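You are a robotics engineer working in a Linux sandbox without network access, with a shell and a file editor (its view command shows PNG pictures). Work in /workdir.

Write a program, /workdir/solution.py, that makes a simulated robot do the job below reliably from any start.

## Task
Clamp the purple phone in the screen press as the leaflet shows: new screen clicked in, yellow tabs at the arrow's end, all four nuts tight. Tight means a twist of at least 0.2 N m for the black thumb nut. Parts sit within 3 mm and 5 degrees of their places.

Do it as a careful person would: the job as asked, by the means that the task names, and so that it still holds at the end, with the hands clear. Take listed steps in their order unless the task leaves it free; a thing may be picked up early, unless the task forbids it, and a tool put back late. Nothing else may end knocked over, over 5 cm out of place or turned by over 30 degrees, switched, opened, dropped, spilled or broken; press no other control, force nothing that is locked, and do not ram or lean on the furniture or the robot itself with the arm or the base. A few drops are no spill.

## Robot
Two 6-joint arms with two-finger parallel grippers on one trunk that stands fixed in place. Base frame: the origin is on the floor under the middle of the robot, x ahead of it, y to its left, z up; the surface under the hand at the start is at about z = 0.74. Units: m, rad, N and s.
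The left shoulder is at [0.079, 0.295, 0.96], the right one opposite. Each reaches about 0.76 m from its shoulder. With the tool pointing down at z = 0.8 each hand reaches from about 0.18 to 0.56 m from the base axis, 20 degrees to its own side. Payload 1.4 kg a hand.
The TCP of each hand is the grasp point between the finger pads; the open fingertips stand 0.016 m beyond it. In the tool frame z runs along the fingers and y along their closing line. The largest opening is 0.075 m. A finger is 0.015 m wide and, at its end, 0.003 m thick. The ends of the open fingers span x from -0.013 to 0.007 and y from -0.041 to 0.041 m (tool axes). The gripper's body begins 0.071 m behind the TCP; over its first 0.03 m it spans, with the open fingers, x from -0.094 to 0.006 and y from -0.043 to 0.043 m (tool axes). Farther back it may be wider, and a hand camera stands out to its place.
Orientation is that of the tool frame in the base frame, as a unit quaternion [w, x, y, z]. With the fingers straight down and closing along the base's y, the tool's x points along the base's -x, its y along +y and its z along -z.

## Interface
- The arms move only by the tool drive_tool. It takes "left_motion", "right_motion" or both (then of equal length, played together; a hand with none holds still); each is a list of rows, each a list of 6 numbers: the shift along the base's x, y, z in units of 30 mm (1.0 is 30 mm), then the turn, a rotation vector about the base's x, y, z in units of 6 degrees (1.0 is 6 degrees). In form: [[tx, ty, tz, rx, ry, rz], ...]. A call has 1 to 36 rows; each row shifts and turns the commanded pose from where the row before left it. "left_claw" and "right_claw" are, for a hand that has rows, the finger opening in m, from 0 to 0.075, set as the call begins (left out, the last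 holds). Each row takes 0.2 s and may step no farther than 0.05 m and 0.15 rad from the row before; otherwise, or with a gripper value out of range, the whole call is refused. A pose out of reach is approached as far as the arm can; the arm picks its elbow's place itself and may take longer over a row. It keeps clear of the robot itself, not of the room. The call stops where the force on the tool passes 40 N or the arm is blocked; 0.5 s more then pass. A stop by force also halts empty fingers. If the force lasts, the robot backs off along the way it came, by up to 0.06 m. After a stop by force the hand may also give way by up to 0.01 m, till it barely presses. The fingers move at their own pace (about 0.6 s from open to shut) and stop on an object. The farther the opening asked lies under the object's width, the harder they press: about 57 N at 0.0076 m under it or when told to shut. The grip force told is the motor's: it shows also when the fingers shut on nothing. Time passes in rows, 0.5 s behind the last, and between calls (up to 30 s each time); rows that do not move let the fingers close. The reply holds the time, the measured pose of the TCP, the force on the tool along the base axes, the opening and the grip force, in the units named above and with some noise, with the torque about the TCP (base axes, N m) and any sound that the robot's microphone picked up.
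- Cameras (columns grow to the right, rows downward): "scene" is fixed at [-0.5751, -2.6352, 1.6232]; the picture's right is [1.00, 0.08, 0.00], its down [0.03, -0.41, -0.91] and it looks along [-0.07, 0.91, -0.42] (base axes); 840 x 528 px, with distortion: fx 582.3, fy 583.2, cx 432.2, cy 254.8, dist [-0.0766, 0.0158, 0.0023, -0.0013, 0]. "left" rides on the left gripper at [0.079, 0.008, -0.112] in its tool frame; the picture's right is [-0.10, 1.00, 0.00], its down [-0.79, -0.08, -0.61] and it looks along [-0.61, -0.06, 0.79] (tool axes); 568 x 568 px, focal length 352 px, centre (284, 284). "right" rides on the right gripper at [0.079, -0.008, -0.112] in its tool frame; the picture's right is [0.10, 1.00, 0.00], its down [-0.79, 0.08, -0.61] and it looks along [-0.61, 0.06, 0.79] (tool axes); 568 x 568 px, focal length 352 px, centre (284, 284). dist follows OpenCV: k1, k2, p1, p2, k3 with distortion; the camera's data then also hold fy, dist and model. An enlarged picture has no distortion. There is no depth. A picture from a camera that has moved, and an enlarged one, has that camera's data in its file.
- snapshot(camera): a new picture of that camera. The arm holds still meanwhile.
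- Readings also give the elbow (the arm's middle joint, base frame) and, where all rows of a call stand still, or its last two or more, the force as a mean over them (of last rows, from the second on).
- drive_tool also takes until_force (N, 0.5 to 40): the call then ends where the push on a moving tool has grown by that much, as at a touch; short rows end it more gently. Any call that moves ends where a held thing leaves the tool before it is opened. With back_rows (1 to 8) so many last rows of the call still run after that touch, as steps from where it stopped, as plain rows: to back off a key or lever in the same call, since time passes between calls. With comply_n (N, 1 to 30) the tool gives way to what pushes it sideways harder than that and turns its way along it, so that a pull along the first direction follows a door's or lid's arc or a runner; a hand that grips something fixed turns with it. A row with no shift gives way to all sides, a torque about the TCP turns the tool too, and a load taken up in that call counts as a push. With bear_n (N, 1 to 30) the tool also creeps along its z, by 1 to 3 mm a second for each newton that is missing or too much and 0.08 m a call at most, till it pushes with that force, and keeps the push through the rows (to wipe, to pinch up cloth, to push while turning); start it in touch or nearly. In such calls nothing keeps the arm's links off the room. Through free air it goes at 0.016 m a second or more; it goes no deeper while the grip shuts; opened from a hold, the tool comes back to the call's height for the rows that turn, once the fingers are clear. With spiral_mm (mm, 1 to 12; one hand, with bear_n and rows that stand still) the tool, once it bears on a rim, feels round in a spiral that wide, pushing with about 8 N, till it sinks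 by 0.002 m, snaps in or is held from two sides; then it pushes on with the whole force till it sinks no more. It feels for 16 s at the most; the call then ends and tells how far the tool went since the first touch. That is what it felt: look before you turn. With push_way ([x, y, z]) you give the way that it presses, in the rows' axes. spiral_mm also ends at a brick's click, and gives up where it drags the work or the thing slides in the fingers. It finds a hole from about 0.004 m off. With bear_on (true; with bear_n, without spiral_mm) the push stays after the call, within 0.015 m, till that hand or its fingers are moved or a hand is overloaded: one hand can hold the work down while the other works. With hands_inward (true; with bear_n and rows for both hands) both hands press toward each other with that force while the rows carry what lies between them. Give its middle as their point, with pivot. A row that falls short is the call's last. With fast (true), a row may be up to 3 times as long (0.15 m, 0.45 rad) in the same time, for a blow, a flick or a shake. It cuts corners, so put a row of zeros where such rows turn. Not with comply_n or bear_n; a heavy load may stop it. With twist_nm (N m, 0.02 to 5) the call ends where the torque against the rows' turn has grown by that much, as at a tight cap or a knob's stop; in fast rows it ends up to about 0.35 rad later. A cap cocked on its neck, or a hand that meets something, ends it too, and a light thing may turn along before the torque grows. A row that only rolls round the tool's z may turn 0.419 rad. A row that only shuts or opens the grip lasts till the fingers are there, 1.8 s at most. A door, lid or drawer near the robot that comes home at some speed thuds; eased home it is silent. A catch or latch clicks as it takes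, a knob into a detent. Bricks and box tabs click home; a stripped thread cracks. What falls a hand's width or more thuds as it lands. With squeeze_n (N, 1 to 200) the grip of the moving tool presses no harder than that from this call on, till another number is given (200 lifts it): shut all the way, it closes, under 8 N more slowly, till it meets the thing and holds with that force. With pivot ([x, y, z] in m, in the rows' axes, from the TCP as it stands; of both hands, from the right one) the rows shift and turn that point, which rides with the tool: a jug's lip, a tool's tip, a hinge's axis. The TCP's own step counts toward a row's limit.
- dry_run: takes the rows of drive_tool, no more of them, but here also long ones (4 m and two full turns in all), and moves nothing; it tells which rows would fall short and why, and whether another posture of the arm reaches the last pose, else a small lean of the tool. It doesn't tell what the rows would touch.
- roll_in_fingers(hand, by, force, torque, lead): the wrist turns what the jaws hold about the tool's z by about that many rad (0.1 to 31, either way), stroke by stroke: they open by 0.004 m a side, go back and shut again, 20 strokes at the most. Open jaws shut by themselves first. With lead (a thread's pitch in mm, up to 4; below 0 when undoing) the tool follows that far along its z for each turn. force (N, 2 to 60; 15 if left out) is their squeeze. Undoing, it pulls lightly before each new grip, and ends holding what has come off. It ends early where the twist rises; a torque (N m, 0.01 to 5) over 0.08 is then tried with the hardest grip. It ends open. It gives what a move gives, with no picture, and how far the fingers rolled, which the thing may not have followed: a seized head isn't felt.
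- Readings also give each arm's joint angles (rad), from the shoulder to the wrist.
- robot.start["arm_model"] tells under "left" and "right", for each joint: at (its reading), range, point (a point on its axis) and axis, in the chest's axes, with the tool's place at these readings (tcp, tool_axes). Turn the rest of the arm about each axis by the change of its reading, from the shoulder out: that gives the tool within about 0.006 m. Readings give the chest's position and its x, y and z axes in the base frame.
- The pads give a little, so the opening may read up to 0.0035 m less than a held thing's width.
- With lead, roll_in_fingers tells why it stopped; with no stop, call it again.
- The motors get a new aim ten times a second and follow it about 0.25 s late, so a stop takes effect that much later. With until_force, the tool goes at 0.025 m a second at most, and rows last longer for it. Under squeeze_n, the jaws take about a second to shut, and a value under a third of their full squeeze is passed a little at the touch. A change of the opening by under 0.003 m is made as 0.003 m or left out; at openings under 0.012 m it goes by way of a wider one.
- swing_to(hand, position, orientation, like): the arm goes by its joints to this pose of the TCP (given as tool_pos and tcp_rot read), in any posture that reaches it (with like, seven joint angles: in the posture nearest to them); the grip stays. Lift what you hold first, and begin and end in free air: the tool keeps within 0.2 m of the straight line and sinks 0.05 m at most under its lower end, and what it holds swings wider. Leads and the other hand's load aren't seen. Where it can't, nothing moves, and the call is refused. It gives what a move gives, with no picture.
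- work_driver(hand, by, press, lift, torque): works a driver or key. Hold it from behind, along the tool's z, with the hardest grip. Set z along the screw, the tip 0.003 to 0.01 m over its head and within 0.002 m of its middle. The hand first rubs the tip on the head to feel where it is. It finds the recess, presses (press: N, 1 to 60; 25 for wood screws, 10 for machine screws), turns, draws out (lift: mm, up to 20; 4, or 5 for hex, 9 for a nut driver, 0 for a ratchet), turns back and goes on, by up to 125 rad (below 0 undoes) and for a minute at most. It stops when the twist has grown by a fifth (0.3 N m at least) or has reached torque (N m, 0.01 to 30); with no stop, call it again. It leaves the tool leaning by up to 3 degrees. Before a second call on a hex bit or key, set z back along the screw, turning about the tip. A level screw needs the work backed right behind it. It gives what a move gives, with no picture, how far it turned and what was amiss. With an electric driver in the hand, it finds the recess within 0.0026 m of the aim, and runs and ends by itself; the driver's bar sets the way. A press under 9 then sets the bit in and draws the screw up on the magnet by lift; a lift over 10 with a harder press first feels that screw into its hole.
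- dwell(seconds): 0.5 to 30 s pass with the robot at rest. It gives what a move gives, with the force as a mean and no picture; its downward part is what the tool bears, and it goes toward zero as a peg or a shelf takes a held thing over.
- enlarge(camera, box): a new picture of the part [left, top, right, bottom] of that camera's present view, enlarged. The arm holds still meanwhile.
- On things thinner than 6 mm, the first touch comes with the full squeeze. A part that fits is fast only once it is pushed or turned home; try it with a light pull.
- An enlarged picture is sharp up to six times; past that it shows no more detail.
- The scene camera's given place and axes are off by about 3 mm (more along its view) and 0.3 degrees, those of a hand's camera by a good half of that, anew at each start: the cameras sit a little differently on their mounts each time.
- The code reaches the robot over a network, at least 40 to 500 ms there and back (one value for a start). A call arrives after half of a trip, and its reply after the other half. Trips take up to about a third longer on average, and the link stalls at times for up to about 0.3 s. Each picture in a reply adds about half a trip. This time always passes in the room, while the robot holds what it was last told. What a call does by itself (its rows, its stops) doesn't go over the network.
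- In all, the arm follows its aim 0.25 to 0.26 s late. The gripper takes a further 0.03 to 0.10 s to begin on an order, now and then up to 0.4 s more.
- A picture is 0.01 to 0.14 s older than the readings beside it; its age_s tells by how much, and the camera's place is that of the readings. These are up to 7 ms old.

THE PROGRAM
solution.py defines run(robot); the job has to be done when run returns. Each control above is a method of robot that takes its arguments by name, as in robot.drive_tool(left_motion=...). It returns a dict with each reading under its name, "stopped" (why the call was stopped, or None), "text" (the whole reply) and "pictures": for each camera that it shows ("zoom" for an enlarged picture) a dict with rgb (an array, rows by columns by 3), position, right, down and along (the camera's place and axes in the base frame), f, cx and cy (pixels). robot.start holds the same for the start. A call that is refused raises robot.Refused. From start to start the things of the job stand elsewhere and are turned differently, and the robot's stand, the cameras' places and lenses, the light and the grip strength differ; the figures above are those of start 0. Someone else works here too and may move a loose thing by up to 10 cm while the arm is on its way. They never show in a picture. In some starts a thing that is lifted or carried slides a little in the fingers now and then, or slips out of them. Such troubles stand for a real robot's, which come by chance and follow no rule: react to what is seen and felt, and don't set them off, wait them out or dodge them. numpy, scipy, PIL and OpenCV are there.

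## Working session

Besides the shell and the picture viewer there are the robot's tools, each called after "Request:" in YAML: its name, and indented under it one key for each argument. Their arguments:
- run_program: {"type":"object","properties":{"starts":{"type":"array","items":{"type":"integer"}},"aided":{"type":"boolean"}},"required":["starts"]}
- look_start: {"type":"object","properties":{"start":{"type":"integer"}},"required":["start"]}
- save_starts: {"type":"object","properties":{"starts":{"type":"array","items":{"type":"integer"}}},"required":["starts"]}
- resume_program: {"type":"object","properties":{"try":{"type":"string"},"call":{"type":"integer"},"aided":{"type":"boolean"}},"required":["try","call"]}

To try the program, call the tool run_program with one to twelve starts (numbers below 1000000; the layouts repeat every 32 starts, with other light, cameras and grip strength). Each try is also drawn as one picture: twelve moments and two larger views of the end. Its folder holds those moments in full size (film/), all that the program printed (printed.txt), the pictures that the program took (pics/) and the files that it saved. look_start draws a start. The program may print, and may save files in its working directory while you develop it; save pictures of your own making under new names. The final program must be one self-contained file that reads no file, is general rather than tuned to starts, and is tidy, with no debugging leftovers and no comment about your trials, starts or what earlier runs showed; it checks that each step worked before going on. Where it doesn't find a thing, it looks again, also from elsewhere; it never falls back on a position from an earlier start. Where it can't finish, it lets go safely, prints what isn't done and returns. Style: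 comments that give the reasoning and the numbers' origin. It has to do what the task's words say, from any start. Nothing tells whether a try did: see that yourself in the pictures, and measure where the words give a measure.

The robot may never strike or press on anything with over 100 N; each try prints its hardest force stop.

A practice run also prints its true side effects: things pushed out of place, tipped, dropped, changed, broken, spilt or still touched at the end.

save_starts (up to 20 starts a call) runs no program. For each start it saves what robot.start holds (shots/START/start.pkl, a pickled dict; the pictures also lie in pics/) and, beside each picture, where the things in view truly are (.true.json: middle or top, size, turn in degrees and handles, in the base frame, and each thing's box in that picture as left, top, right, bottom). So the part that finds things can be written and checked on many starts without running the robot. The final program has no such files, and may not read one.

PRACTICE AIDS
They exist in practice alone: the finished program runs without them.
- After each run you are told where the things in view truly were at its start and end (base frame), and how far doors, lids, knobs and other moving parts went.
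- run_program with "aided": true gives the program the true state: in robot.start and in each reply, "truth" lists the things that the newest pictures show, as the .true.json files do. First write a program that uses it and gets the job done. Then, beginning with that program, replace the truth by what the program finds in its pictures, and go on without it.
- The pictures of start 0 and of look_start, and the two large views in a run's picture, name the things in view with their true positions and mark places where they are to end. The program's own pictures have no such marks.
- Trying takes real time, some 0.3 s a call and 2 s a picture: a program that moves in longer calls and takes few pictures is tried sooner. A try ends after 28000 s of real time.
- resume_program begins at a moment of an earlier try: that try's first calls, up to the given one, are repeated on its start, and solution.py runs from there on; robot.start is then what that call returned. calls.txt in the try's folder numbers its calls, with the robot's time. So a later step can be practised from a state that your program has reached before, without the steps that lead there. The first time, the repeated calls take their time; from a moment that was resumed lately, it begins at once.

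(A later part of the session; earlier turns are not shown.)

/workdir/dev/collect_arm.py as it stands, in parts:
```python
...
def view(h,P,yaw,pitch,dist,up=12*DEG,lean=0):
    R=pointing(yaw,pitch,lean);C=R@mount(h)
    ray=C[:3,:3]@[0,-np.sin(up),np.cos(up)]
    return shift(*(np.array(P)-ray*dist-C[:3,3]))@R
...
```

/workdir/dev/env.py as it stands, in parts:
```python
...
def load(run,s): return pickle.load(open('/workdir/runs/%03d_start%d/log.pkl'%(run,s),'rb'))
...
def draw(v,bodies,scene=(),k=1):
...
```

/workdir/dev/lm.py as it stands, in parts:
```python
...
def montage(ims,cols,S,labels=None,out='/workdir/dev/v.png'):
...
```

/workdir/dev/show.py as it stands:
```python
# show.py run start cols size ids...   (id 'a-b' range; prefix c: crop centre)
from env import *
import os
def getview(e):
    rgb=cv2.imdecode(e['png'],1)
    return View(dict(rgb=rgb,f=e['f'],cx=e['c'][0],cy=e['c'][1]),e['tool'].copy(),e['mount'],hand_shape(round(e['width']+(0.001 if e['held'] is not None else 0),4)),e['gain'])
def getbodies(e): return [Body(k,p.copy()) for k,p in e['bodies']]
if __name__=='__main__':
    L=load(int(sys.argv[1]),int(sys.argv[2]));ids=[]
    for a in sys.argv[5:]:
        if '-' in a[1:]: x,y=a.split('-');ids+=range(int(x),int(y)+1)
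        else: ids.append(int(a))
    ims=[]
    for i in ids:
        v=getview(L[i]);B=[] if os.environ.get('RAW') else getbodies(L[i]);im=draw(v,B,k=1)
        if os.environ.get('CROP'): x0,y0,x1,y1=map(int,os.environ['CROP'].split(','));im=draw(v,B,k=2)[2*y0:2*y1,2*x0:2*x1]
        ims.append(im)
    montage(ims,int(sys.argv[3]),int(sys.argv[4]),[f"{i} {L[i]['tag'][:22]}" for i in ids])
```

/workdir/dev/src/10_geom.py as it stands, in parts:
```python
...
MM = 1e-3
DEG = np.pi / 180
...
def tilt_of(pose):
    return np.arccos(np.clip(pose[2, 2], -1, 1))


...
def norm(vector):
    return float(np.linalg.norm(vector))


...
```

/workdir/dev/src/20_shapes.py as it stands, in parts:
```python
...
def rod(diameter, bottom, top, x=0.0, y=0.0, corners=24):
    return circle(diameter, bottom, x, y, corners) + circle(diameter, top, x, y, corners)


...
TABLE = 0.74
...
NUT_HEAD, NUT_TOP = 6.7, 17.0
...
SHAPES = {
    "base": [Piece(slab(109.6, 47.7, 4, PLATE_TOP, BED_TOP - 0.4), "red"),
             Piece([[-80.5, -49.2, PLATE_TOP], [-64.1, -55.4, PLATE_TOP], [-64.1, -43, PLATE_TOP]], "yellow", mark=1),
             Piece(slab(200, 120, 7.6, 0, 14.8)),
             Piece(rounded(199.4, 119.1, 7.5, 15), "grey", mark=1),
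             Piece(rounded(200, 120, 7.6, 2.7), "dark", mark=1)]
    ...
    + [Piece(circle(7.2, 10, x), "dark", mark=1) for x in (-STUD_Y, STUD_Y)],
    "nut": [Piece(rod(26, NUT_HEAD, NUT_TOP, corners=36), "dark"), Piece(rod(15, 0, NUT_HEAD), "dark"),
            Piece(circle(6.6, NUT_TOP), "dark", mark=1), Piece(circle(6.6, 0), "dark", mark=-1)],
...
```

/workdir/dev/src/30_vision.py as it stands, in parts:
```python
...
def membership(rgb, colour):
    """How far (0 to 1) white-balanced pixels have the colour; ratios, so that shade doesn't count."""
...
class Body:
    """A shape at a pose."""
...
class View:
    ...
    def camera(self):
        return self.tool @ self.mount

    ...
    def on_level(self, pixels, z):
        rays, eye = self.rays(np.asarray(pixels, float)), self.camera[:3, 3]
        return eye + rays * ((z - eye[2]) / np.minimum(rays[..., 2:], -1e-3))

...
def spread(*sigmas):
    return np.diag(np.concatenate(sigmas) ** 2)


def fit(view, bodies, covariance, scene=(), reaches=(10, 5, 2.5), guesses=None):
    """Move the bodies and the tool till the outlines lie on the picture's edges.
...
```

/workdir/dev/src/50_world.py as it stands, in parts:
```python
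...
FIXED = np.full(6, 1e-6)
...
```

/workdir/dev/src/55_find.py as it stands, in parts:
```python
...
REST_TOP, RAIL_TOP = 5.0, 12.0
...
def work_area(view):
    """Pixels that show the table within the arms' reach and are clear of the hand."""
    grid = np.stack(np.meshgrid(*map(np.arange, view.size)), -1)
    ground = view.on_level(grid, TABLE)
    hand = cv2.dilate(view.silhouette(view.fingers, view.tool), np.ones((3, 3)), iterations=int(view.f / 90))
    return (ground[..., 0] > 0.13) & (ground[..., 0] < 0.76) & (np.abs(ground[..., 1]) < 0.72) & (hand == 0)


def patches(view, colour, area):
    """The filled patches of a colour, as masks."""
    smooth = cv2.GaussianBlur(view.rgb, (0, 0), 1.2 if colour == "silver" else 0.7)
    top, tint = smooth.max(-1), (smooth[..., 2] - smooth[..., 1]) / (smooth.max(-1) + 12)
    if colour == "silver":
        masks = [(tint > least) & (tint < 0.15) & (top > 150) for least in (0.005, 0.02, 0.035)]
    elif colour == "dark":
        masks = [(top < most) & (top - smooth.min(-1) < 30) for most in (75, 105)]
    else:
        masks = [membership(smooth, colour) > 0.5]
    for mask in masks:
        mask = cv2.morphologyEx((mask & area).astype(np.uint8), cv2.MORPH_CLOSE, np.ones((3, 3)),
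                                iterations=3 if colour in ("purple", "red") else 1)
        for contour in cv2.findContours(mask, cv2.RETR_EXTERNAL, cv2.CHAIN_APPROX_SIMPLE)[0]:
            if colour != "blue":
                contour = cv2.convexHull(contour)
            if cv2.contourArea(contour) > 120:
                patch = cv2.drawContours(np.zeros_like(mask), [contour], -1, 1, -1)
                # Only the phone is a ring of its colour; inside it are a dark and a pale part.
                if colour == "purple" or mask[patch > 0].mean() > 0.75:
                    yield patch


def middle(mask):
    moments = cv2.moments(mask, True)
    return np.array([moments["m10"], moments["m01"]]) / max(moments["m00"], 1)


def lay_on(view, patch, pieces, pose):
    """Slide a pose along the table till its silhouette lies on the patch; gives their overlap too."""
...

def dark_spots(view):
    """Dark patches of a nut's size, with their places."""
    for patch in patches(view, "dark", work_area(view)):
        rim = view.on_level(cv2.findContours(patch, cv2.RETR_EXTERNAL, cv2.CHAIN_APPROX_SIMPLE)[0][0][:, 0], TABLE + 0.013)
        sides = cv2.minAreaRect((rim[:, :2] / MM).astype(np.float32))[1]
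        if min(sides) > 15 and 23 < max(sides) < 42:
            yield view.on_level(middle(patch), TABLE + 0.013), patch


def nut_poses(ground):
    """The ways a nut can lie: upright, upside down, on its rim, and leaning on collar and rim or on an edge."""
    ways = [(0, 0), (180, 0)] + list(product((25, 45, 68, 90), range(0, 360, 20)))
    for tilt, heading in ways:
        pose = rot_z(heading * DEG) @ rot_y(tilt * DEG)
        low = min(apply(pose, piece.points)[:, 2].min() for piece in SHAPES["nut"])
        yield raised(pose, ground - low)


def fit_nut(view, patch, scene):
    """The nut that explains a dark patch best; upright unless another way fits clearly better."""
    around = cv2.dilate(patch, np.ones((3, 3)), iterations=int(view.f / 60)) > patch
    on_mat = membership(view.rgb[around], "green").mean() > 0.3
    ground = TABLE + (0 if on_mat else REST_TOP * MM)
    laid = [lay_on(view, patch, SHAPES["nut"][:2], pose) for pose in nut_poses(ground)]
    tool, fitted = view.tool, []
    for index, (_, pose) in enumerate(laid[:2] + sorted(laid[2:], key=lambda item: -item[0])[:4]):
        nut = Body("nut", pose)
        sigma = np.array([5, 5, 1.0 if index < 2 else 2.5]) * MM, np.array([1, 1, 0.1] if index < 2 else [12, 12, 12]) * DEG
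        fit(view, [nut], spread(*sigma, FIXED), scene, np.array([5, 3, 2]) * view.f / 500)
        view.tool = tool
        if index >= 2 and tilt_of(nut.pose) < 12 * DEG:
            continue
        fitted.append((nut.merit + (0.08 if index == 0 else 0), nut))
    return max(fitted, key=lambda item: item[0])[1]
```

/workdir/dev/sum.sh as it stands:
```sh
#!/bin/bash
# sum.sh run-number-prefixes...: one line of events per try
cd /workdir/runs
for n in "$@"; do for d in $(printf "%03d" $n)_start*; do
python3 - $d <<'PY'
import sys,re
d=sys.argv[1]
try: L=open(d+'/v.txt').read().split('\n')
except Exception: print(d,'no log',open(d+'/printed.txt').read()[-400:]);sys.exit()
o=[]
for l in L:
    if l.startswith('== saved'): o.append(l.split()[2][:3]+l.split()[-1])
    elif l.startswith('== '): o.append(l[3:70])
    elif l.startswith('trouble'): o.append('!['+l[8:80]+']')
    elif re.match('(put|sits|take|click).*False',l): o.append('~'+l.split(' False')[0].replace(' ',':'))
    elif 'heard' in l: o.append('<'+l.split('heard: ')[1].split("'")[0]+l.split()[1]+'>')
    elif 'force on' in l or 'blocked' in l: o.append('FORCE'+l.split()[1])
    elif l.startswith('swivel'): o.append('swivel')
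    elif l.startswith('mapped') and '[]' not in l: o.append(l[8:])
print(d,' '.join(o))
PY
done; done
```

Request:
run_program:
  starts: [1,2,3,6,8,10,21,24]

```text
start 1: the program ran to its end; ended at 1453 s after 763 calls; force stops 4, the hardest at 40 N; side effects: none; picture: runs/028_start1/film.png
truly, at the start (base frame, m): screen press base middle [0.581, 0.248, 0.775], turned 103.0 degrees; purple phone middle [0.401, 0.509, 0.756], turned -96.0 degrees; yellow cushion pad middle [0.58, 0.491, 0.756], turned -96.0 degrees; pressure plate middle [0.567, -0.085, 0.757], turned -105.0 degrees; blue end stop middle [0.422, 0.269, 0.753], turned -53.0 degrees; red clamp bar middle [0.494, -0.065, 0.757], turned -105.0 degrees; blue end stop middle [0.331, 0.245, 0.753], turned 101.0 degrees; red clamp bar middle [0.441, -0.05, 0.757], turned -105.0 degrees; new black screen middle [0.491, 0.5, 0.753], turned -96.0 degrees; black thumb nut middle [0.335, 0.179, 0.748], turned 150.0 degrees; black thumb nut middle [0.342, 0.024, 0.748], turned 95.0 degrees; black thumb nut middle [0.376, -0.061, 0.753], turned -105.0 degrees; black thumb nut middle [0.445, -0.153, 0.753], turned 143.0 degrees; phone rest middle [0.491, 0.5, 0.746], turned -96.0 degrees; knurled thumb screw middle [0.508, -0.635, 0.783], turned -90.0 degrees; screw stand middle [0.588, -0.49, 0.746], turned -90.0 degrees
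truly, at the end (base frame, m): screen press base middle [0.581, 0.248, 0.775], turned 103.0 degrees; purple phone middle [0.581, 0.247, 0.766], turned 103.0 degrees; pressure plate middle [0.582, 0.247, 0.783], turned 103.0 degrees; blue end stop middle [0.596, 0.181, 0.769], turned -77.0 degrees; red clamp bar middle [0.589, 0.212, 0.793], turned 13.0 degrees; blue end stop middle [0.566, 0.315, 0.769], turned 103.0 degrees; red clamp bar middle [0.573, 0.282, 0.793], turned 13.0 degrees; black thumb nut middle [0.335, 0.179, 0.748], turned 150.0 degrees; black thumb nut middle [0.342, 0.024, 0.748], turned 95.0 degrees; black thumb nut middle [0.376, -0.061, 0.753], turned -105.0 degrees; black thumb nut middle [0.445, -0.153, 0.753], turned 143.0 degrees; phone rest middle [0.491, 0.5, 0.746], turned -96.0 degrees; knurled thumb screw middle [0.508, -0.635, 0.783], turned -90.0 degrees; screw stand middle [0.588, -0.49, 0.746], turned -90.0 degrees; yellow rear shell middle [0.508, -0.69, 0.771], turned -90.0 degrees; rugged cellphone middle [0.508, -0.69, 0.766], turned -90.0 degrees

start 2: the program ran to its end; ended at 589 s after 311 calls; force stops 1, the hardest at 40 N; side effects: none; picture: runs/028_start2/film.png
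truly, at the start (base frame, m): screen press base middle [0.49, 0.186, 0.775], turned 114.0 degrees; purple phone middle [0.386, 0.473, 0.756], turned -89.0 degrees; yellow cushion pad middle [0.566, 0.475, 0.756], turned -89.0 degrees; pressure plate middle [0.538, -0.13, 0.757], turned -104.0 degrees; blue end stop middle [0.331, 0.291, 0.753], turned 73.0 degrees; red clamp bar middle [0.465, -0.111, 0.757], turned -104.0 degrees; blue end stop middle [0.342, 0.103, 0.753], turned 52.0 degrees; red clamp bar middle [0.412, -0.098, 0.757], turned -104.0 degrees; new black screen middle [0.476, 0.474, 0.753], turned -89.0 degrees; black thumb nut middle [0.32, -0.017, 0.751], turned -86.0 degrees; black thumb nut middle [0.349, -0.069, 0.753], turned 171.0 degrees; black thumb nut middle [0.347, -0.11, 0.753], turned -104.0 degrees; black thumb nut middle [0.256, -0.152, 0.748], turned 59.0 degrees; clamp rest middle [0.451, -0.107, 0.746], turned -104.0 degrees; phone rest middle [0.476, 0.474, 0.746], turned -89.0 degrees
truly, at the end (base frame, m): screen press base middle [0.49, 0.186, 0.775], turned 114.0 degrees; purple phone middle [0.49, 0.186, 0.766], turned 114.0 degrees; yellow cushion pad middle [0.566, 0.475, 0.756], turned -89.0 degrees; pressure plate middle [0.538, -0.13, 0.757], turned -104.0 degrees; blue end stop middle [0.462, 0.249, 0.769], turned 114.0 degrees; red clamp bar middle [0.465, -0.111, 0.757], turned -104.0 degrees; blue end stop middle [0.518, 0.123, 0.769], turned -66.0 degrees; red clamp bar middle [0.412, -0.098, 0.757], turned -104.0 degrees; new black screen middle [0.49, 0.186, 0.771], turned 114.0 degrees; black thumb nut middle [0.32, -0.017, 0.751], turned -86.0 degrees; black thumb nut middle [0.349, -0.069, 0.753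], turned 171.0 degrees; black thumb nut middle [0.347, -0.11, 0.753], turned -104.0 degrees; black thumb nut middle [0.256, -0.152, 0.748], turned 59.0 degrees; phone rest middle [0.476, 0.474, 0.746], turned -89.0 degrees; knurled thumb screw middle [0.458, -0.685, 0.783], turned -90.0 degrees; screw stand middle [0.538, -0.54, 0.746], turned -90.0 degrees

start 3: the program ran to its end; ended at 1349 s after 662 calls; force stops 0; side effects: none; picture: runs/028_start3/film.png
truly, at the start (base frame, m): screen press base middle [0.486, 0.173, 0.775], turned -78.0 degrees; purple phone middle [0.367, 0.473, 0.756], turned -79.0 degrees; yellow cushion pad middle [0.544, 0.506, 0.756], turned -79.0 degrees; pressure plate middle [0.567, -0.116, 0.757], turned -89.0 degrees; blue end stop middle [0.321, 0.153, 0.753], turned -1.0 degrees; red clamp bar middle [0.492, -0.118, 0.757], turned -89.0 degrees; blue end stop middle [0.358, 0.291, 0.753], turned -15.0 degrees; red clamp bar middle [0.437, -0.119, 0.757], turned -89.0 degrees; new black screen middle [0.456, 0.49, 0.753], turned -79.0 degrees; black thumb nut middle [0.356, 0.071, 0.748], turned 90.0 degrees; black thumb nut middle [0.283, 0.025, 0.748], turned -39.0 degrees; black thumb nut middle [0.371, -0.135, 0.753], turned -145.0 degrees; black thumb nut middle [0.49, -0.245, 0.753], turned -177.0 degrees; knurled thumb screw middle [0.458, -0.685, 0.783], turned -90.0 degrees; screw stand middle [0.538, -0.54, 0.746], turned -90.0 degrees; yellow rear shell middle [0.458, -0.74, 0.771], turned -90.0 degrees
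truly, at the end (base frame, m): screen press base middle [0.486, 0.173, 0.775], turned -78.0 degrees; purple phone middle [0.487, 0.173, 0.766], turned -78.0 degrees; yellow cushion pad middle [0.486, 0.173, 0.775], turned -78.0 degrees; pressure plate middle [0.486, 0.174, 0.784], turned -78.0 degrees; blue end stop middle [0.501, 0.106, 0.769], turned -78.0 degrees; red clamp bar middle [0.493, 0.138, 0.794], turned 12.0 degrees; blue end stop middle [0.472, 0.241, 0.769], turned 102.0 degrees; red clamp bar middle [0.478, 0.209, 0.794], turned 12.0 degrees; black thumb nut middle [0.524, 0.218, 0.813], turned -117.0 degrees; black thumb nut middle [0.448, 0.128, 0.813], turned 136.0 degrees; black thumb nut middle [0.49, -0.245, 0.753], turned -177.0 degrees; phone rest middle [0.456, 0.49, 0.746], turned -79.0 degrees; screw stand middle [0.538, -0.54, 0.746], turned -90.0 degrees; yellow rear shell middle [0.458, -0.74, 0.771], turned -90.0 degrees; rugged cellphone middle [0.458, -0.74, 0.766], turned -90.0 degrees; clamp rest middle [0.477, -0.118, 0.746], turned -89.0 degrees

start 6: the program ran to its end; ended at 798 s after 467 calls; force stops 0; side effects: none; picture: runs/028_start6/film.png
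truly, at the start (base frame, m): screen press base middle [0.452, 0.194, 0.775], turned 89.0 degrees; purple phone middle [0.353, 0.516, 0.756], turned -109.0 degrees; yellow cushion pad middle [0.524, 0.458, 0.756], turned -109.0 degrees; pressure plate middle [0.54, -0.107, 0.757], turned -99.0 degrees; blue end stop middle [0.318, 0.162, 0.753], turned -73.0 degrees; red clamp bar middle [0.466, -0.094, 0.757], turned -99.0 degrees; blue end stop middle [0.587, 0.13, 0.753], turned -156.0 degrees; red clamp bar middle [0.412, -0.086, 0.757], turned -99.0 degrees; new black screen middle [0.439, 0.487, 0.753], turned -109.0 degrees; black thumb nut middle [0.387, 0.038, 0.751], turned -35.0 degrees; black thumb nut middle [0.286, 0.083, 0.748], turned 25.0 degrees; black thumb nut middle [0.262, -0.109, 0.748], turned -124.0 degrees; black thumb nut middle [0.338, -0.1, 0.753], turned -72.0 degrees; clamp rest middle [0.451, -0.092, 0.746], turned -99.0 degrees; phone rest middle [0.439, 0.487, 0.746], turned -109.0 degrees; leaflet middle [0.729, 0.197, 0.873], turned -90.0 degrees
truly, at the end (base frame, m): screen press base middle [0.452, 0.194, 0.775], turned 89.0 degrees; yellow cushion pad middle [0.451, 0.194, 0.775], turned -91.0 degrees; pressure plate middle [0.451, 0.194, 0.783], turned -91.0 degrees; red clamp bar middle [0.452, 0.158, 0.793], turned -1.0 degrees; blue end stop middle [0.451, 0.126, 0.769], turned -91.0 degrees; red clamp bar middle [0.452, 0.231, 0.793], turned -1.0 degrees; black thumb nut middle [0.387, 0.038, 0.751], turned -35.0 degrees; black thumb nut middle [0.286, 0.083, 0.748], turned 25.0 degrees; black thumb nut middle [0.262, -0.109, 0.748], turned -124.0 degrees; black thumb nut middle [0.338, -0.1, 0.753], turned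 -72.0 degrees; phone rest middle [0.439, 0.487, 0.746], turned -109.0 degrees; screw stand middle [0.538, -0.54, 0.746], turned -90.0 degrees; yellow rear shell middle [0.458, -0.74, 0.771], turned -90.0 degrees; rugged cellphone middle [0.458, -0.74, 0.766], turned -90.0 degrees; clamp rest middle [0.451, -0.092, 0.746], turned -99.0 degrees

start 8: the program ran to its end; ended at 825 s after 452 calls; force stops 0; side effects: none; picture: runs/028_start8/film.png
truly, at the start (base frame, m): screen press base middle [0.412, 0.246, 0.775], turned -167.0 degrees; purple phone middle [0.316, 0.505, 0.756], turned -84.0 degrees; yellow cushion pad middle [0.495, 0.524, 0.756], turned -84.0 degrees; pressure plate middle [0.509, 0.008, 0.757], turned -89.0 degrees; blue end stop middle [0.243, 0.321, 0.753], turned 92.0 degrees; red clamp bar middle [0.434, 0.007, 0.757], turned -89.0 degrees; blue end stop middle [0.242, 0.184, 0.753], turned -114.0 degrees; red clamp bar middle [0.379, 0.006, 0.757], turned -89.0 degrees; new black screen middle [0.406, 0.515, 0.753], turned -84.0 degrees; black thumb nut middle [0.232, 0.115, 0.748], turned 180.0 degrees; black thumb nut middle [0.267, 0.075, 0.753], turned 99.0 degrees; black thumb nut middle [0.365, -0.154, 0.748], turned 11.0 degrees; screw stand middle [0.488, -0.49, 0.746], turned -90.0 degrees; knurled thumb screw middle [0.408, -0.635, 0.783], turned -90.0 degrees; clamp rest middle [0.419, 0.006, 0.746], turned -89.0 degrees; phone rest middle [0.406, 0.515, 0.746], turned -84.0 degrees
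truly, at the end (base frame, m): screen press base middle [0.412, 0.246, 0.775], turned -167.0 degrees; pressure plate middle [0.412, 0.246, 0.783], turned 14.0 degrees; red clamp bar middle [0.448, 0.254, 0.793], turned 104.0 degrees; blue end stop middle [0.479, 0.261, 0.769], turned 14.0 degrees; red clamp bar middle [0.377, 0.237, 0.793], turned 103.0 degrees; black thumb nut middle [0.267, 0.075, 0.753], turned 99.0 degrees; black thumb nut middle [0.252, -0.069, 0.748], turned -135.0 degrees; black thumb nut middle [0.365, -0.154, 0.748], turned 11.0 degrees; phone rest middle [0.406, 0.515, 0.746], turned -84.0 degrees; screw stand middle [0.488, -0.49, 0.746], turned -90.0 degrees; yellow rear shell middle [0.408, -0.69, 0.771], turned -90.0 degrees; rugged cellphone middle [0.408, -0.69, 0.766], turned -90.0 degrees; knurled thumb screw middle [0.408, -0.745, 0.783], turned -90.0 degrees

start 10: the program ran to its end; ended at 1370 s after 608 calls; force stops 0; side effects: none; picture: runs/028_start10/film.png
truly, at the start (base frame, m): screen press base middle [0.445, 0.276, 0.775], turned -23.0 degrees; purple phone middle [0.298, 0.569, 0.756], turned -82.0 degrees; yellow cushion pad middle [0.477, 0.593, 0.756], turned -82.0 degrees; pressure plate middle [0.505, 0.027, 0.757], turned -92.0 degrees; blue end stop middle [0.28, 0.337, 0.753], turned 33.0 degrees; red clamp bar middle [0.43, 0.029, 0.757], turned -92.0 degrees; blue end stop middle [0.289, 0.197, 0.753], turned 1.0 degrees; red clamp bar middle [0.375, 0.031, 0.757], turned -92.0 degrees; new black screen middle [0.387, 0.581, 0.753], turned -82.0 degrees; black thumb nut middle [0.305, 0.119, 0.753], turned -92.0 degrees; black thumb nut middle [0.228, 0.111, 0.748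], turned 176.0 degrees; black thumb nut middle [0.235, -0.001, 0.748], turned -123.0 degrees; black thumb nut middle [0.236, -0.091, 0.748], turned 169.0 degrees; clamp rest middle [0.415, 0.03, 0.746], turned -92.0 degrees; leaflet middle [0.7, 0.295, 0.873], turned -91.0 degrees
truly, at the end (base frame, m): screen press base middle [0.445, 0.276, 0.775], turned -23.0 degrees; purple phone middle [0.446, 0.276, 0.766], turned -23.0 degrees; yellow cushion pad middle [0.443, 0.276, 0.775], turned -23.0 degrees; pressure plate middle [0.446, 0.276, 0.783], turned -23.0 degrees; blue end stop middle [0.381, 0.303, 0.769], turned 157.0 degrees; red clamp bar middle [0.479, 0.263, 0.793], turned -113.0 degrees; blue end stop middle [0.508, 0.249, 0.769], turned -23.0 degrees; red clamp bar middle [0.412, 0.29, 0.793], turned 67.0 degrees; black thumb nut middle [0.496, 0.304, 0.813], turned -116.0 degrees; black thumb nut middle [0.46, 0.22, 0.813], turned 150.0 degrees; black thumb nut middle [0.43, 0.332, 0.813], turned -156.0 degrees; black thumb nut middle [0.394, 0.248, 0.813], turned 144.0 degrees; phone rest middle [0.387, 0.581, 0.746], turned -82.0 degrees; screw stand middle [0.488, -0.44, 0.746], turned -90.0 degrees; yellow rear shell middle [0.408, -0.64, 0.771], turned -90.0 degrees; rugged cellphone middle [0.408, -0.64, 0.766], turned -90.0 degrees

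start 21: the program ran to its end; ended at 794 s after 436 calls; force stops 0; side effects: none; picture: runs/028_start21/film.png
truly, at the start (base frame, m): screen press base middle [0.556, 0.233, 0.775], turned 107.0 degrees; purple phone middle [0.457, 0.514, 0.756], turned -84.0 degrees; yellow cushion pad middle [0.635, 0.534, 0.756], turned -84.0 degrees; pressure plate middle [0.648, -0.044, 0.757], turned -88.0 degrees; blue end stop middle [0.415, 0.259, 0.753], turned -106.0 degrees; red clamp bar middle [0.573, -0.046, 0.757], turned -88.0 degrees; blue end stop middle [0.412, 0.141, 0.753], turned -77.0 degrees; red clamp bar middle [0.518, -0.048, 0.757], turned -88.0 degrees; new black screen middle [0.546, 0.524, 0.753], turned -84.0 degrees; black thumb nut middle [0.383, 0.073, 0.748], turned -146.0 degrees; black thumb nut middle [0.436, 0.044, 0.753], turned 126.0 degrees; black thumb nut middle [0.459, -0.078, 0.753], turned -88.0 degrees; black thumb nut middle [0.428, -0.15, 0.753], turned 117.0 degrees; screw stand middle [0.638, -0.49, 0.746], turned -90.0 degrees; yellow rear shell middle [0.558, -0.69, 0.771], turned -90.0 degrees; clamp rest middle [0.558, -0.047, 0.746], turned -88.0 degrees
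truly, at the end (base frame, m): screen press base middle [0.556, 0.233, 0.775], turned 107.0 degrees; purple phone middle [0.557, 0.233, 0.766], turned 106.0 degrees; yellow cushion pad middle [0.635, 0.534, 0.756], turned -84.0 degrees; pressure plate middle [0.648, -0.044, 0.757], turned -88.0 degrees; blue end stop middle [0.575, 0.167, 0.769], turned -74.0 degrees; red clamp bar middle [0.573, -0.046, 0.757], turned -88.0 degrees; blue end stop middle [0.536, 0.299, 0.769], turned 107.0 degrees; red clamp bar middle [0.518, -0.048, 0.757], turned -88.0 degrees; new black screen middle [0.557, 0.233, 0.771], turned 106.0 degrees; black thumb nut middle [0.383, 0.073, 0.748], turned -146.0 degrees; black thumb nut middle [0.436, 0.044, 0.753], turned 126.0 degrees; black thumb nut middle [0.459, -0.078, 0.753], turned -88.0 degrees; black thumb nut middle [0.428, -0.15, 0.753], turned 117.0 degrees; phone rest middle [0.546, 0.524, 0.746], turned -84.0 degrees; knurled thumb screw middle [0.558, -0.635, 0.783], turned -90.0 degrees; screw stand middle [0.638, -0.49, 0.746], turned -90.0 degrees

start 24: the program ran to its end; ended at 1519 s after 809 calls; force stops 0; side effects: none; picture: runs/028_start24/film.png
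truly, at the start (base frame, m): screen press base middle [0.511, 0.168, 0.775], turned -56.0 degrees; purple phone middle [0.324, 0.49, 0.756], turned -102.0 degrees; yellow cushion pad middle [0.5, 0.454, 0.756], turned -102.0 degrees; pressure plate middle [0.543, -0.08, 0.757], turned -90.0 degrees; blue end stop middle [0.328, 0.206, 0.753], turned -155.0 degrees; red clamp bar middle [0.468, -0.08, 0.757], turned -90.0 degrees; blue end stop middle [0.348, 0.105, 0.753], turned -106.0 degrees; red clamp bar middle [0.413, -0.08, 0.757], turned -90.0 degrees; new black screen middle [0.412, 0.472, 0.753], turned -102.0 degrees; black thumb nut middle [0.294, -0.007, 0.748], turned -13.0 degrees; black thumb nut middle [0.284, -0.09, 0.748], turned -122.0 degrees; black thumb nut middle [0.285, -0.172, 0.748], turned -101.0 degrees; black thumb nut middle [0.423, -0.249, 0.748], turned -4.0 degrees; clamp rest middle [0.453, -0.08, 0.746], turned -90.0 degrees; phone rest middle [0.412, 0.472, 0.746], turned -102.0 degrees; leaflet middle [0.743, 0.262, 0.873], turned -90.0 degrees
truly, at the end (base frame, m): screen press base middle [0.511, 0.168, 0.775], turned -56.0 degrees; purple phone middle [0.51, 0.168, 0.766], turned -56.0 degrees; yellow cushion pad middle [0.511, 0.168, 0.775], turned 124.0 degrees; pressure plate middle [0.512, 0.167, 0.783], turned -55.0 degrees; blue end stop middle [0.472, 0.225, 0.769], turned 125.0 degrees; red clamp bar middle [0.53, 0.138, 0.793], turned 34.0 degrees; blue end stop middle [0.55, 0.111, 0.769], turned -56.0 degrees; red clamp bar middle [0.49, 0.197, 0.793], turned 34.0 degrees; black thumb nut middle [0.569, 0.164, 0.813], turned -145.0 degrees; black thumb nut middle [0.529, 0.224, 0.813], turned -76.0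 degrees; black thumb nut middle [0.493, 0.112, 0.813], turned -54.0 degrees; black thumb nut middle [0.423, -0.249, 0.748], turned -4.0 degrees; phone rest middle [0.412, 0.472, 0.746], turned -102.0 degrees; screw stand middle [0.538, -0.54, 0.746], turned -90.0 degrees; yellow rear shell middle [0.458, -0.74, 0.771], turned -90.0 degrees; rugged cellphone middle [0.458, -0.74, 0.766], turned -90.0 degrees
```

```bash
cd /workdir; ls runs | tail -8; dev/sum.sh 28 29 30 31 32 33 34 35 2>/dev/null
```

```text
028_start1
028_start10
028_start2
028_start21
028_start24
028_start3
028_start6
028_start8
028_start1 sur37 ![110 lost sight of the stop] sto145 pho170 scr209 <snap216> cli217 FORCE220 FORCE223 FORCE224 FORCE225 ~put pad301 ~put pla449 ~put bar600 ![604 lost sight of the nut] ![620 lost sight of the nut] ![636 lost sight of the nut] ![653 lost sight of the nut] ![669 lost sight of the nut] ![686 lost sight of the nut] ![703 lost sight of the nut] ![719 lost sight of the nut] ![735 lost sight of the nut] ![752 lost sight of the nut] ![760 the nut would not go onto its place (lost sight of the nut)] FAILED in nut 760 077, in steps
028_start10 sur40 ![69 lost sight of the stop] sto101 pho125 scr181 <snap188> cli189 pad214 ![217 lost sight of the plate] pla263 ~put ~put bar490 nut605 DONE 605 796
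028_start2 sur37 FORCE67 ~put sto201 ![214 lost sight of the phone] pho246 scr297 ![299 lost sight of the base] ![307 cannot find the press] FAILED in click 307 : w.survey, 'click': w.click_in, 'tighten': w.t
028_start21 sur37 ~put sto206 pho231 ~sits:screen ![307 lost sight of the screen] missing ['screen'] ![347 lost sight of the screen] ![358 lost sight of the screen] ![369 lost sight of the screen] ![380 lost sight of the screen] ![391 lost sight of the screen] ![402 lost sight of the screen] ![413 lost sight of the screen] ![424 lost sight of the screen] ![432 the screen would not go onto its place (lost sight of the screen)] FAILED in screen 432 n steps
028_start24 sur37 sto85 pho124 ~put scr267 <snap274> cli275 pad299 pla325 bar376 ![379 lost sight of the nut] ![394 lost sight of the nut] ![413 lost sight of the nut] ![428 lost sight of the nut] ![443 lost sight of the nut] ~take:nut ![523 lost sight of the nut] ![543 lost sight of the nut] ![563 lost sight of the nut] ![581 lost sight of the nut] ![596 lost sight of the nut] ![611 lost sight of the nut] ![626 lost sight of the nut] ![645 lost sight of the nut] ![690 lost sight of the nut] ![702 lost sight of the nut] ![714 lost sight of the nut] ![726 lost sight of the nut] ![738 lost sight of the nut] ![750 lost sight of the nut] ![762 lost sight of the nut] ![774 lost sight of the nut] ![786 lost sight of the nut] ![798 lost sight of the nut] ![806 the nut would not go onto its place (lost sight of the nut)] FAILED in nut 806 077, in steps
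028_start3 sur38 ![79 lost sight of the stop] sto115 pho138 scr165 <snap172> cli173 pad197 ~put pla316 bar363 ![431 lost sight of the nut] ![542 lost sight of the nut] ![554 lost sight of the nut] ![566 lost sight of the nut] ![578 lost sight of the nut] ![590 lost sight of the nut] ![602 lost sight of the nut] ![614 lost sight of the nut] ![626 lost sight of the nut] ![638 lost sight of the nut] ![650 lost sight of the nut] ![658 the nut would not go onto its place (lost sight of the nut)] FAILED in nut 658 077, in steps
028_start6 missing ['plate'] sur65 ![93 lost sight of the stop] sto129 pho152 scr194 <snap201> cli202 pad225 ![229 lost sight of the plate] pla269 bar334 ![338 lost sight of the nut] ![351 lost sight of the nut] ![364 lost sight of the nut] ![377 lost sight of the nut] ![390 lost sight of the nut] ![403 lost sight of the nut] ![416 lost sight of the nut] ![429 lost sight of the nut] ![442 lost sight of the nut] ![455 lost sight of the nut] ![464 the nut would not go onto its place (lost sight of the nut)] FAILED in nut 464 077, in steps
028_start8 sur39 sto120 pho140 scr176 <snap183> cli184 pad211 pla234 bar283 ![323 lost sight of the nut] ![336 lost sight of the nut] ![349 lost sight of the nut] ![362 lost sight of the nut] ![375 lost sight of the nut] ![388 lost sight of the nut] ![401 lost sight of the nut] ![414 lost sight of the nut] ![427 lost sight of the nut] ![440 lost sight of the nut] ![449 the nut would not go onto its place (lost sight of the nut)] FAILED in nut 449 077, in steps
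```

```bash
cd /workdir/runs; for s in 1 6 8 3 24; do echo "--- $s"; grep -E "^(found|  nut|trouble|plan nut)" 028_start$s/v.txt | grep nut | awk 'NR>0' | tail -8 | head -4 | cut -c1-230; grep -B3 "trouble" 028_start$s/v.txt | grep "sight_nut" | tail -1; done
```

```text
--- 1
trouble 735 lost sight of the nut
found nut [(array([327.1, 186.1, 740. ]), 0), (array([338.4,  30. , 740. ]), 0), (array([376.1, -57.2, 740. ]), 0), (array([ 451.5, -142.9,  740. ]), 0)]
plan nut left 1.7 yaw -0 pitch 25 lean 0 tip [0.8 0.  5.4] to [628.3 235.9 803. ]
  nut True [328.3 184.1 743. ] 1 0.98
  [pic 238 call 752 t 1434 sight_nut<f]
--- 6
  nut False [387.1  42.1 740. ] 0 0.94
trouble 442 lost sight of the nut
found nut [(array([387.4,  42. , 740. ]), 0), (array([286.4,  86.1, 740. ]), 0), (array([ 340.2, -100.2,  740. ]), 0), (array([ 263.1, -106.8,  740. ]), 0)]
plan nut left 0.0 yaw -0 pitch -0 lean 0 tip [-2.   0.   4.8] to [498.8 233.1 803.9]
  [pic 152 call 455 t 778 sight_nut<f]
--- 8
  nut False [266.  76. 740.] 0 0.5
trouble 427 lost sight of the nut
found nut [(array([265.1,  75.4, 740. ]), 0), (array([249. , -67.5, 740. ]), 0), (array([ 361.9, -152.1,  740. ]), 0)]
plan nut left 0.0 yaw -0 pitch -0 lean 0 tip [-2.   0.   4.8] to [437.1 297.6 804.1]
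  [pic 145 call 440 t 804 sight_nut<f]
--- 3
  nut False [ 500.3 -243.5  740. ] 0 0.24
trouble 638 lost sight of the nut
found nut [(array([ 499.4, -241.6,  740. ]), 0)]
plan nut right 2.7 yaw -0 pitch 40 lean 0 tip [2.1 0.  6.2] to [440.5 203.4 804.5]
  [pic 209 call 650 t 1326 sight_nut<f]
--- 24
  nut False [ 409.5 -267.3  740. ] 0 1.0
trouble 786 lost sight of the nut
found nut [(array([ 409.4, -266.6,  740. ]), 0)]
plan nut right 2.3 yaw -0 pitch 35 lean 0 tip [1.7 0.  5.9] to [453.  155.7 804.3]
  [pic 268 call 798 t 1502 sight_nut<f]
```

```bash
cd /workdir/dev; cat > multi.py <<'EOF'
# multi.py cols size run:start:id ...   (RAW=1 for no outlines)
from show import *
ims=[];names=[];cache={}
for a in sys.argv[3:]:
    r,s,i=map(int,a.split(':'))
    if (r,s) not in cache: cache[r,s]=load(r,s)
    e=cache[r,s][i];v=getview(e);B=[] if os.environ.get('RAW') else getbodies(e)
    ims.append(draw(v,B,k=1));names.append(f'{s}:{i}')
montage(ims,int(sys.argv[1]),int(sys.argv[2]),names)
EOF
RAW=1 python3 multi.py 5 300 28:1:238 28:6:152 28:8:145 28:3:209 28:24:268; grep -A8 "pic 238 " ../runs/028_start1/v.txt | cut -c1-200;  grep -B6 "pic 238 " ../runs/028_start1/v.txt | cut -c1-200
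```

```text
  [pic 238 call 752 t 1434 sight_nut<f]
  nut False [328.3 184.1 743. ] 1 0.98
trouble 752 lost sight of the nut
  grip left 0.049 -> 0.049 0.0 F [0.1 0.2 0. ]
  [pic 239 call 756 t 1440 pictures_round<find_again]
  [pic 240 call 758 t 1442 pictures_round<find_again]
  [pic 241 call 760 t 1444 pictures_round<find_again]
mapped, missing []
found nut [(array([327.7, 185.5, 740. ]), 0), (array([338.4,  30. , 740. ]), 0), (array([376.1, -57.2, 740. ]), 0), (array([ 451.5, -142.9,  740. ]), 0)]
   tool [0. 0. 0. 0. 0. 0.] 
  [pic 236 call 747 t 1424 sight_nut<f]
  nut True [328.3 184.1 743. ] 1 0.98
  settle left [ 0.1 -0.7  0.4  0.  -0.1 -0.1] F [ 0.7  0.1 -1. ]
  [pic 237 call 751 t 1434 glance<glance]
   tool [0. 0. 0. 0. 0. 0.] 
  [pic 238 call 752 t 1434 sight_nut<f]
```

View /workdir/dev/v.png

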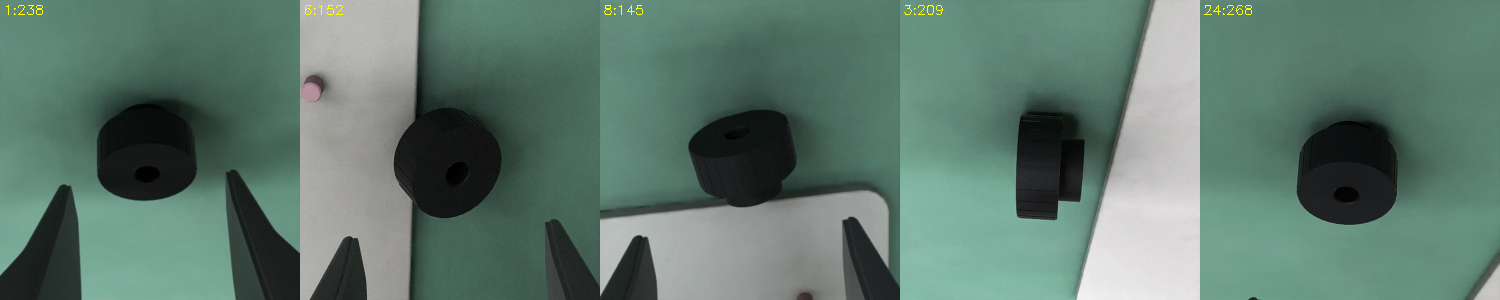

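```bash
cd /workdir/dev; cat > t19.py <<'EOF'
from show import *
for a in ('28:1:238','28:6:152','28:8:145','28:3:209','28:24:268'):
    r,s,i=map(int,a.split(':'));e=load(r,s)[i];v=getview(e);area=work_area(v)
    print(a,'f',round(v.f),'area',area.mean().round(2),'gain',e['gain'],'tool',e['tool'][:3,3])
    for patch in patches(v,'dark',area):
        rim=v.on_level(cv2.findContours(patch,cv2.RETR_EXTERNAL,cv2.CHAIN_APPROX_SIMPLE)[0][0][:,0],TABLE+.013)
        sides=cv2.minAreaRect((rim[:,:2]/MM).astype(np.float32))[1]
        if min(sides)>12:
            n=fit_nut(v,patch,[]);print('   ',np.round(sides),patch.sum(),n.pose[:3,3]/MM,round(tilt_of(n.pose)/DEG),round(n.support,2))
EOF
python3 t19.py
```

```text
28:1:238 f 1099 area 0.82 gain [1.12 1.08 1.08] tool [0.32 0.18 0.78]
    [32. 48.] 39980 [328.85 185.75 740.42] 0 0.19
    [48. 51.] 66180 [326.02 189.04 739.59] 0 0.09
28:6:152 f 1352 area 0.91 gain [1.07 1.05 1.05] tool [0.39 0.04 0.82]
28:8:145 f 1370 area 0.9 gain [0.88 0.94 1.04] tool [0.26 0.07 0.82]
28:3:209 f 1124 area 1.0 gain [1.22 1.24 1.35] tool [ 0.49 -0.24  0.81]
    [20. 54.] 27817 [ 504.53 -232.2   750.06] 91 0.77
28:24:268 f 1137 area 1.0 gain [1.14 1.14 1.19] tool [ 0.4  -0.27  0.81]
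    [47. 29.] 35973 [ 410.97 -266.93  745.76] 2 0.96
    [52. 38.] 52543 [ 418.84 -266.24  756.6 ] 179 0.36
```

```bash
cd /workdir/dev; cat > ed.py <<'EOF'
def sub(f,a,b,n=1):
    f='/workdir/dev/'+f;s=open(f).read(); assert s.count(a)>=1,(f,a); open(f,'w').write(s.replace(a,b,n))
def cut(f,start,end,new):
    f='/workdir/dev/'+f;s=open(f).read();a=s.index(start);b=s.index(end,a) if end else len(s);open(f,'w').write(s[:a]+new+s[b:])
EOF
python3 - <<'EOF'
from ed import *
f='src/55_find.py'
sub(f,'''def patches(view, colour, area):
    """The filled patches of a colour, as masks."""''','''def patches(view, colour, area, thinnest=1):
    """The filled patches of a colour, as masks, without spurs thinner than so many pixels."""''')
sub(f,'''        masks = [(top < most) & (top - smooth.min(-1) < 30) for most in (75, 105)]''',
'''        # Shadows on the mat are as dark, but stay green.
        black = (top - smooth.min(-1) < 30) & (membership(smooth, "green") < 0.5)
        masks = [black & (top < most) for most in (50, 75, 105)]''')
sub(f,'''        for contour in cv2.findContours(mask, cv2.RETR_EXTERNAL, cv2.CHAIN_APPROX_SIMPLE)[0]:
            if colour''','''        mask = cv2.morphologyEx(mask, cv2.MORPH_OPEN, np.ones((thinnest, thinnest)))
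        for contour in cv2.findContours(mask, cv2.RETR_EXTERNAL, cv2.CHAIN_APPROX_SIMPLE)[0]:
            if colour''')
cut(f,'def dark_spots','def nut_poses','''def dark_spots(view):
    """Dark patches of a nut's size (17 by 26 to 29 by 31 mm across the line of sight), with their places."""
    eye, found = view.camera[:3, 3], []
    thinnest = int(view.f * 0.002 / (eye[2] - TABLE)) * 2 + 1
    for patch in patches(view, "dark", work_area(view), thinnest):
        place = view.on_level(middle(patch), TABLE + 0.01)
        rays = view.rays(cv2.findContours(patch, cv2.RETR_EXTERNAL, cv2.CHAIN_APPROX_SIMPLE)[0][0][:, 0])
        rim = rays / np.linalg.norm(rays, axis=1, keepdims=True) * norm(place - eye)
        across = np.linalg.svd([place - eye])[2][1:]
        sides = cv2.minAreaRect((rim @ across.T / MM).astype(np.float32))[1]
        if min(sides) > 13 and 22 < max(sides) < 38 and all(np.mean(patch[old > 0]) < 0.98 or
                                                            patch.sum() > 1.1 * old.sum() for old in found):
            found.append(patch)
            yield place, patch


''')
cut(f,'def fit_nut',None,'''def fit_nut(view, patch, scene):
    """The nut that explains a dark patch best; upright unless another way fits clearly better.
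    It lies on the mat or on a rest, and its apparent size tells which."""
    laid = [lay_on(view, patch, SHAPES["nut"][:2], pose) for pose in nut_poses(TABLE + REST_TOP / 2 * MM)]
    tool, fitted = view.tool, []
    for index, (_, pose) in enumerate(laid[:2] + sorted(laid[2:], key=lambda item: -item[0])[:4]):
        nut = Body("nut", pose)
        sigma = np.array([5, 5, 2.5]) * MM, np.array([1, 1, 0.1] if index < 2 else [12, 12, 12]) * DEG
        fit(view, [nut], spread(*sigma, FIXED), scene, np.array([5, 3, 2]) * view.f / 500)
        view.tool = tool
        if index >= 2 and tilt_of(nut.pose) < 12 * DEG:
            continue
        fitted.append((nut.merit + (0.08 if index == 0 else 0), nut))
    return max(fitted, key=lambda item: item[0])[1]
''')
EOF
cat > t19.py <<'EOF'
from show import *
run=int(sys.argv[1])
for d in sorted(glob.glob('/workdir/runs/%03d_start*'%run)):
    s=int(d.split('start')[1]);L=load(run,s);last=None;o=''
    for i,e in enumerate(L):
        if not e['tag'].startswith('sight_nut'): continue
        if last is not None and norm(e['tool'][:3,3]-last)<.008: continue
        last=e['tool'][:3,3];v=getview(e)
        c=[fit_nut(v,p,[]) for pl,p in dark_spots(v) if norm(middle(p)-v.size/2)<200]
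        n=max(c,key=lambda n:n.merit,default=None)
        o+=f' {i}:'+(f'z{n.pose[2,3]/MM-740:.1f}/{tilt_of(n.pose)/DEG:.0f}/{n.support:.2f}' if n else 'NONE')
    print(s,o)
EOF
time python3 t19.py 28
```

```text
1  175:z11.6/81/0.57 182:z9.3/30/0.32 187:z10.9/61/0.35 189:z8.7/27/0.31 194:z8.8/27/0.30 196:z9.6/29/0.32 201:z11.8/82/0.60 203:z8.5/29/0.28 208:z10.2/80/0.43 210:z9.0/0/0.20 215:z8.5/25/0.33 217:z9.4/29/0.32 222:z11.3/81/0.62 224:z9.4/1/0.19 229:z11.6/81/0.56 231:z9.1/0/0.19 236:z10.0/80/0.49 238:z9.5/0/0.20
10  150:z7.6/0/0.99 152:z7.4/0/0.98 159:z3.3/0/0.95 161:z3.1/1/0.75 171:z4.4/1/0.99 173:z4.0/1/0.86 180:z5.7/0/0.98 182:z2.2/1/0.54
2 
21 
24  114:z3.5/0/0.94 126:z3.4/0/0.94 131:z3.4/0/0.95 143:z3.1/0/0.97 151:z3.8/1/0.97 153:z3.5/0/1.00 155:z3.6/0/0.97 163:z4.2/2/0.94 165:z4.7/2/0.93 170:z3.8/1/0.96 172:z4.3/2/0.93 177:z4.1/2/0.95 179:z3.7/2/0.95 184:z4.7/1/0.94 186:z4.5/2/0.96 191:z4.0/2/0.93 208:z3.8/2/0.95 213:z4.3/2/0.93 215:z4.3/2/0.94 223:z6.3/25/0.23
3  108:z3.0/0/0.97 110:z2.5/0/0.91 126:z4.1/0/0.98 128:z4.1/0/0.92 133:z3.9/0/0.97 135:z4.1/0/0.91 145:z10.3/1/0.99 147:z9.8/1/0.99 164:z11.9/91/0.75 169:z12.1/91/0.80
6  107:z9.7/24/0.62
8  88:z2.4/1/0.95 90:z2.1/1/0.92 100:z5.5/1/0.23
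real	0m14.266s
user	0m14.134s
sys	0m0.374s
```

```bash
cd /workdir/dev; cat > t20.py <<'EOF'
from show import *
ims=[];names=[]
for a in sys.argv[1:]:
    r,s,i=map(int,a.split(':'));e=load(r,s)[i];v=getview(e)
    P=[p for pl,p in dark_spots(v) if norm(middle(p)-v.size/2)<200];c=[fit_nut(v,p,[]) for p in P]
    n=max(c,key=lambda n:n.merit,default=None);v.rgb=255*(v.rgb/255)**.55;im=draw(v,[n] if n else [])
    for p in P: cv2.drawContours(im,cv2.findContours(p,0,1)[0],-1,(255,255,0),1)
    ims.append(np.ascontiguousarray(im[120:440,120:440]));names.append(a)
montage(ims,5,320,names)
EOF
python3 t20.py 28:1:175 28:1:238 28:8:100 28:24:223 28:24:153
```

```text
(no output)
```

View /workdir/dev/v.png

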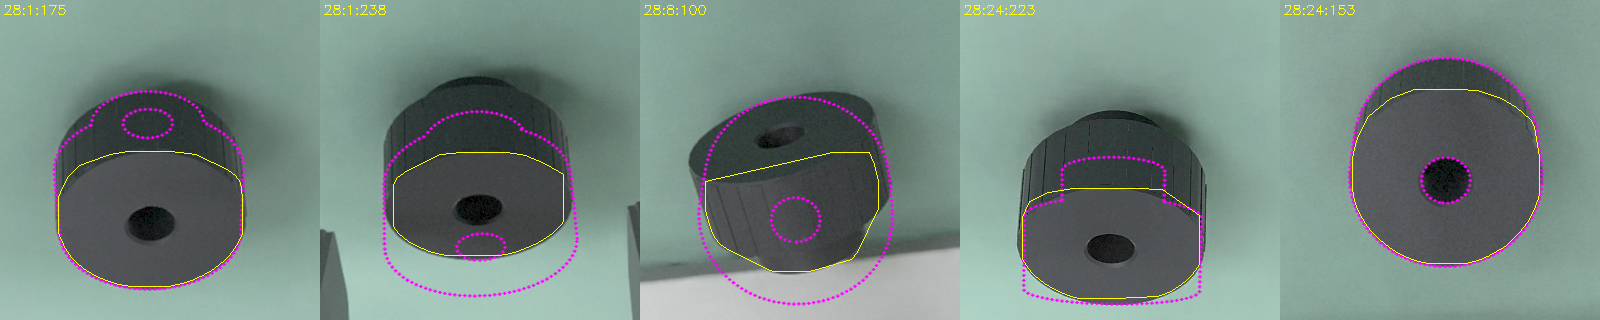

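```bash
cd /workdir/dev; python3 - <<'EOF'
from ed import *
f='src/55_find.py'
cut(f,'        # Shadows on the mat are as dark','    else:','''        # Shadows are nearly as dark, so several limits are tried.
        masks = [(top < most) & (top - smooth.min(-1) < 30) for most in (32, 42, 56, 75, 105)]
''')
sub(f,'''        if min(sides) > 13 and 22 < max(sides) < 38 and all(np.mean(patch[old > 0]) < 0.98 or
                                                            patch.sum() > 1.1 * old.sum() for old in found):
''','''        fresh = all(cv2.countNonZero(patch ^ old) > 0.1 * cv2.countNonZero(old) for old in found)
        if min(sides) > 13 and 22 < max(sides) < 38 and fresh:
''')
sub('src/20_shapes.py','rod(26, NUT_HEAD','rod(26.2, NUT_HEAD')
EOF
time python3 t19.py 28 | cut -c1-260
```

```text
1  175:z2.4/1/0.99 182:z2.6/1/0.96 187:z2.4/1/0.95 189:z2.5/1/0.95 194:z2.7/1/0.96 196:z2.6/1/0.95 201:z2.6/1/0.98 203:z2.6/1/0.95 208:z2.5/1/0.99 210:z2.6/1/0.95 215:z2.5/1/0.99 217:z2.5/1/0.95 222:z2.4/1/0.99 224:z2.8/0/0.95 229:z2.8/1/0.97 231:z2.4/1/0.94 2
10  150:z6.4/0/0.99 152:z6.5/0/0.97 159:z2.2/1/0.95 161:z2.1/1/0.76 171:z3.2/1/0.99 173:z3.9/1/0.93 180:z4.6/0/0.98 182:z4.9/0/0.94
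2 
21 
24  114:z2.2/0/0.92 126:z2.4/0/0.93 131:z2.1/0/0.96 143:z2.1/0/0.97 151:z2.7/0/0.96 153:z2.4/1/0.99 155:z2.7/0/0.97 163:z3.0/2/0.95 165:z3.8/2/0.93 170:z2.7/1/0.95 172:z3.5/2/0.93 177:z2.9/2/0.95 179:z2.8/2/0.95 184:z3.6/1/0.95 186:z3.7/2/0.96 191:z2.8/2/0.92 
3  108:z1.9/0/0.97 110:z1.6/0/0.91 126:z3.0/0/0.98 128:z3.2/0/0.92 133:z2.7/0/0.98 135:z3.2/0/0.91 145:z9.1/0/0.99 147:z8.9/0/0.99 164:z14.1/90/0.65 169:z16.5/90/0.64
6  107:z6.0/27/0.95
8  88:z1.2/1/0.95 90:z1.2/1/0.90 100:z14.8/89/0.97
real	0m35.365s
user	0m35.100s
sys	0m0.464s
```

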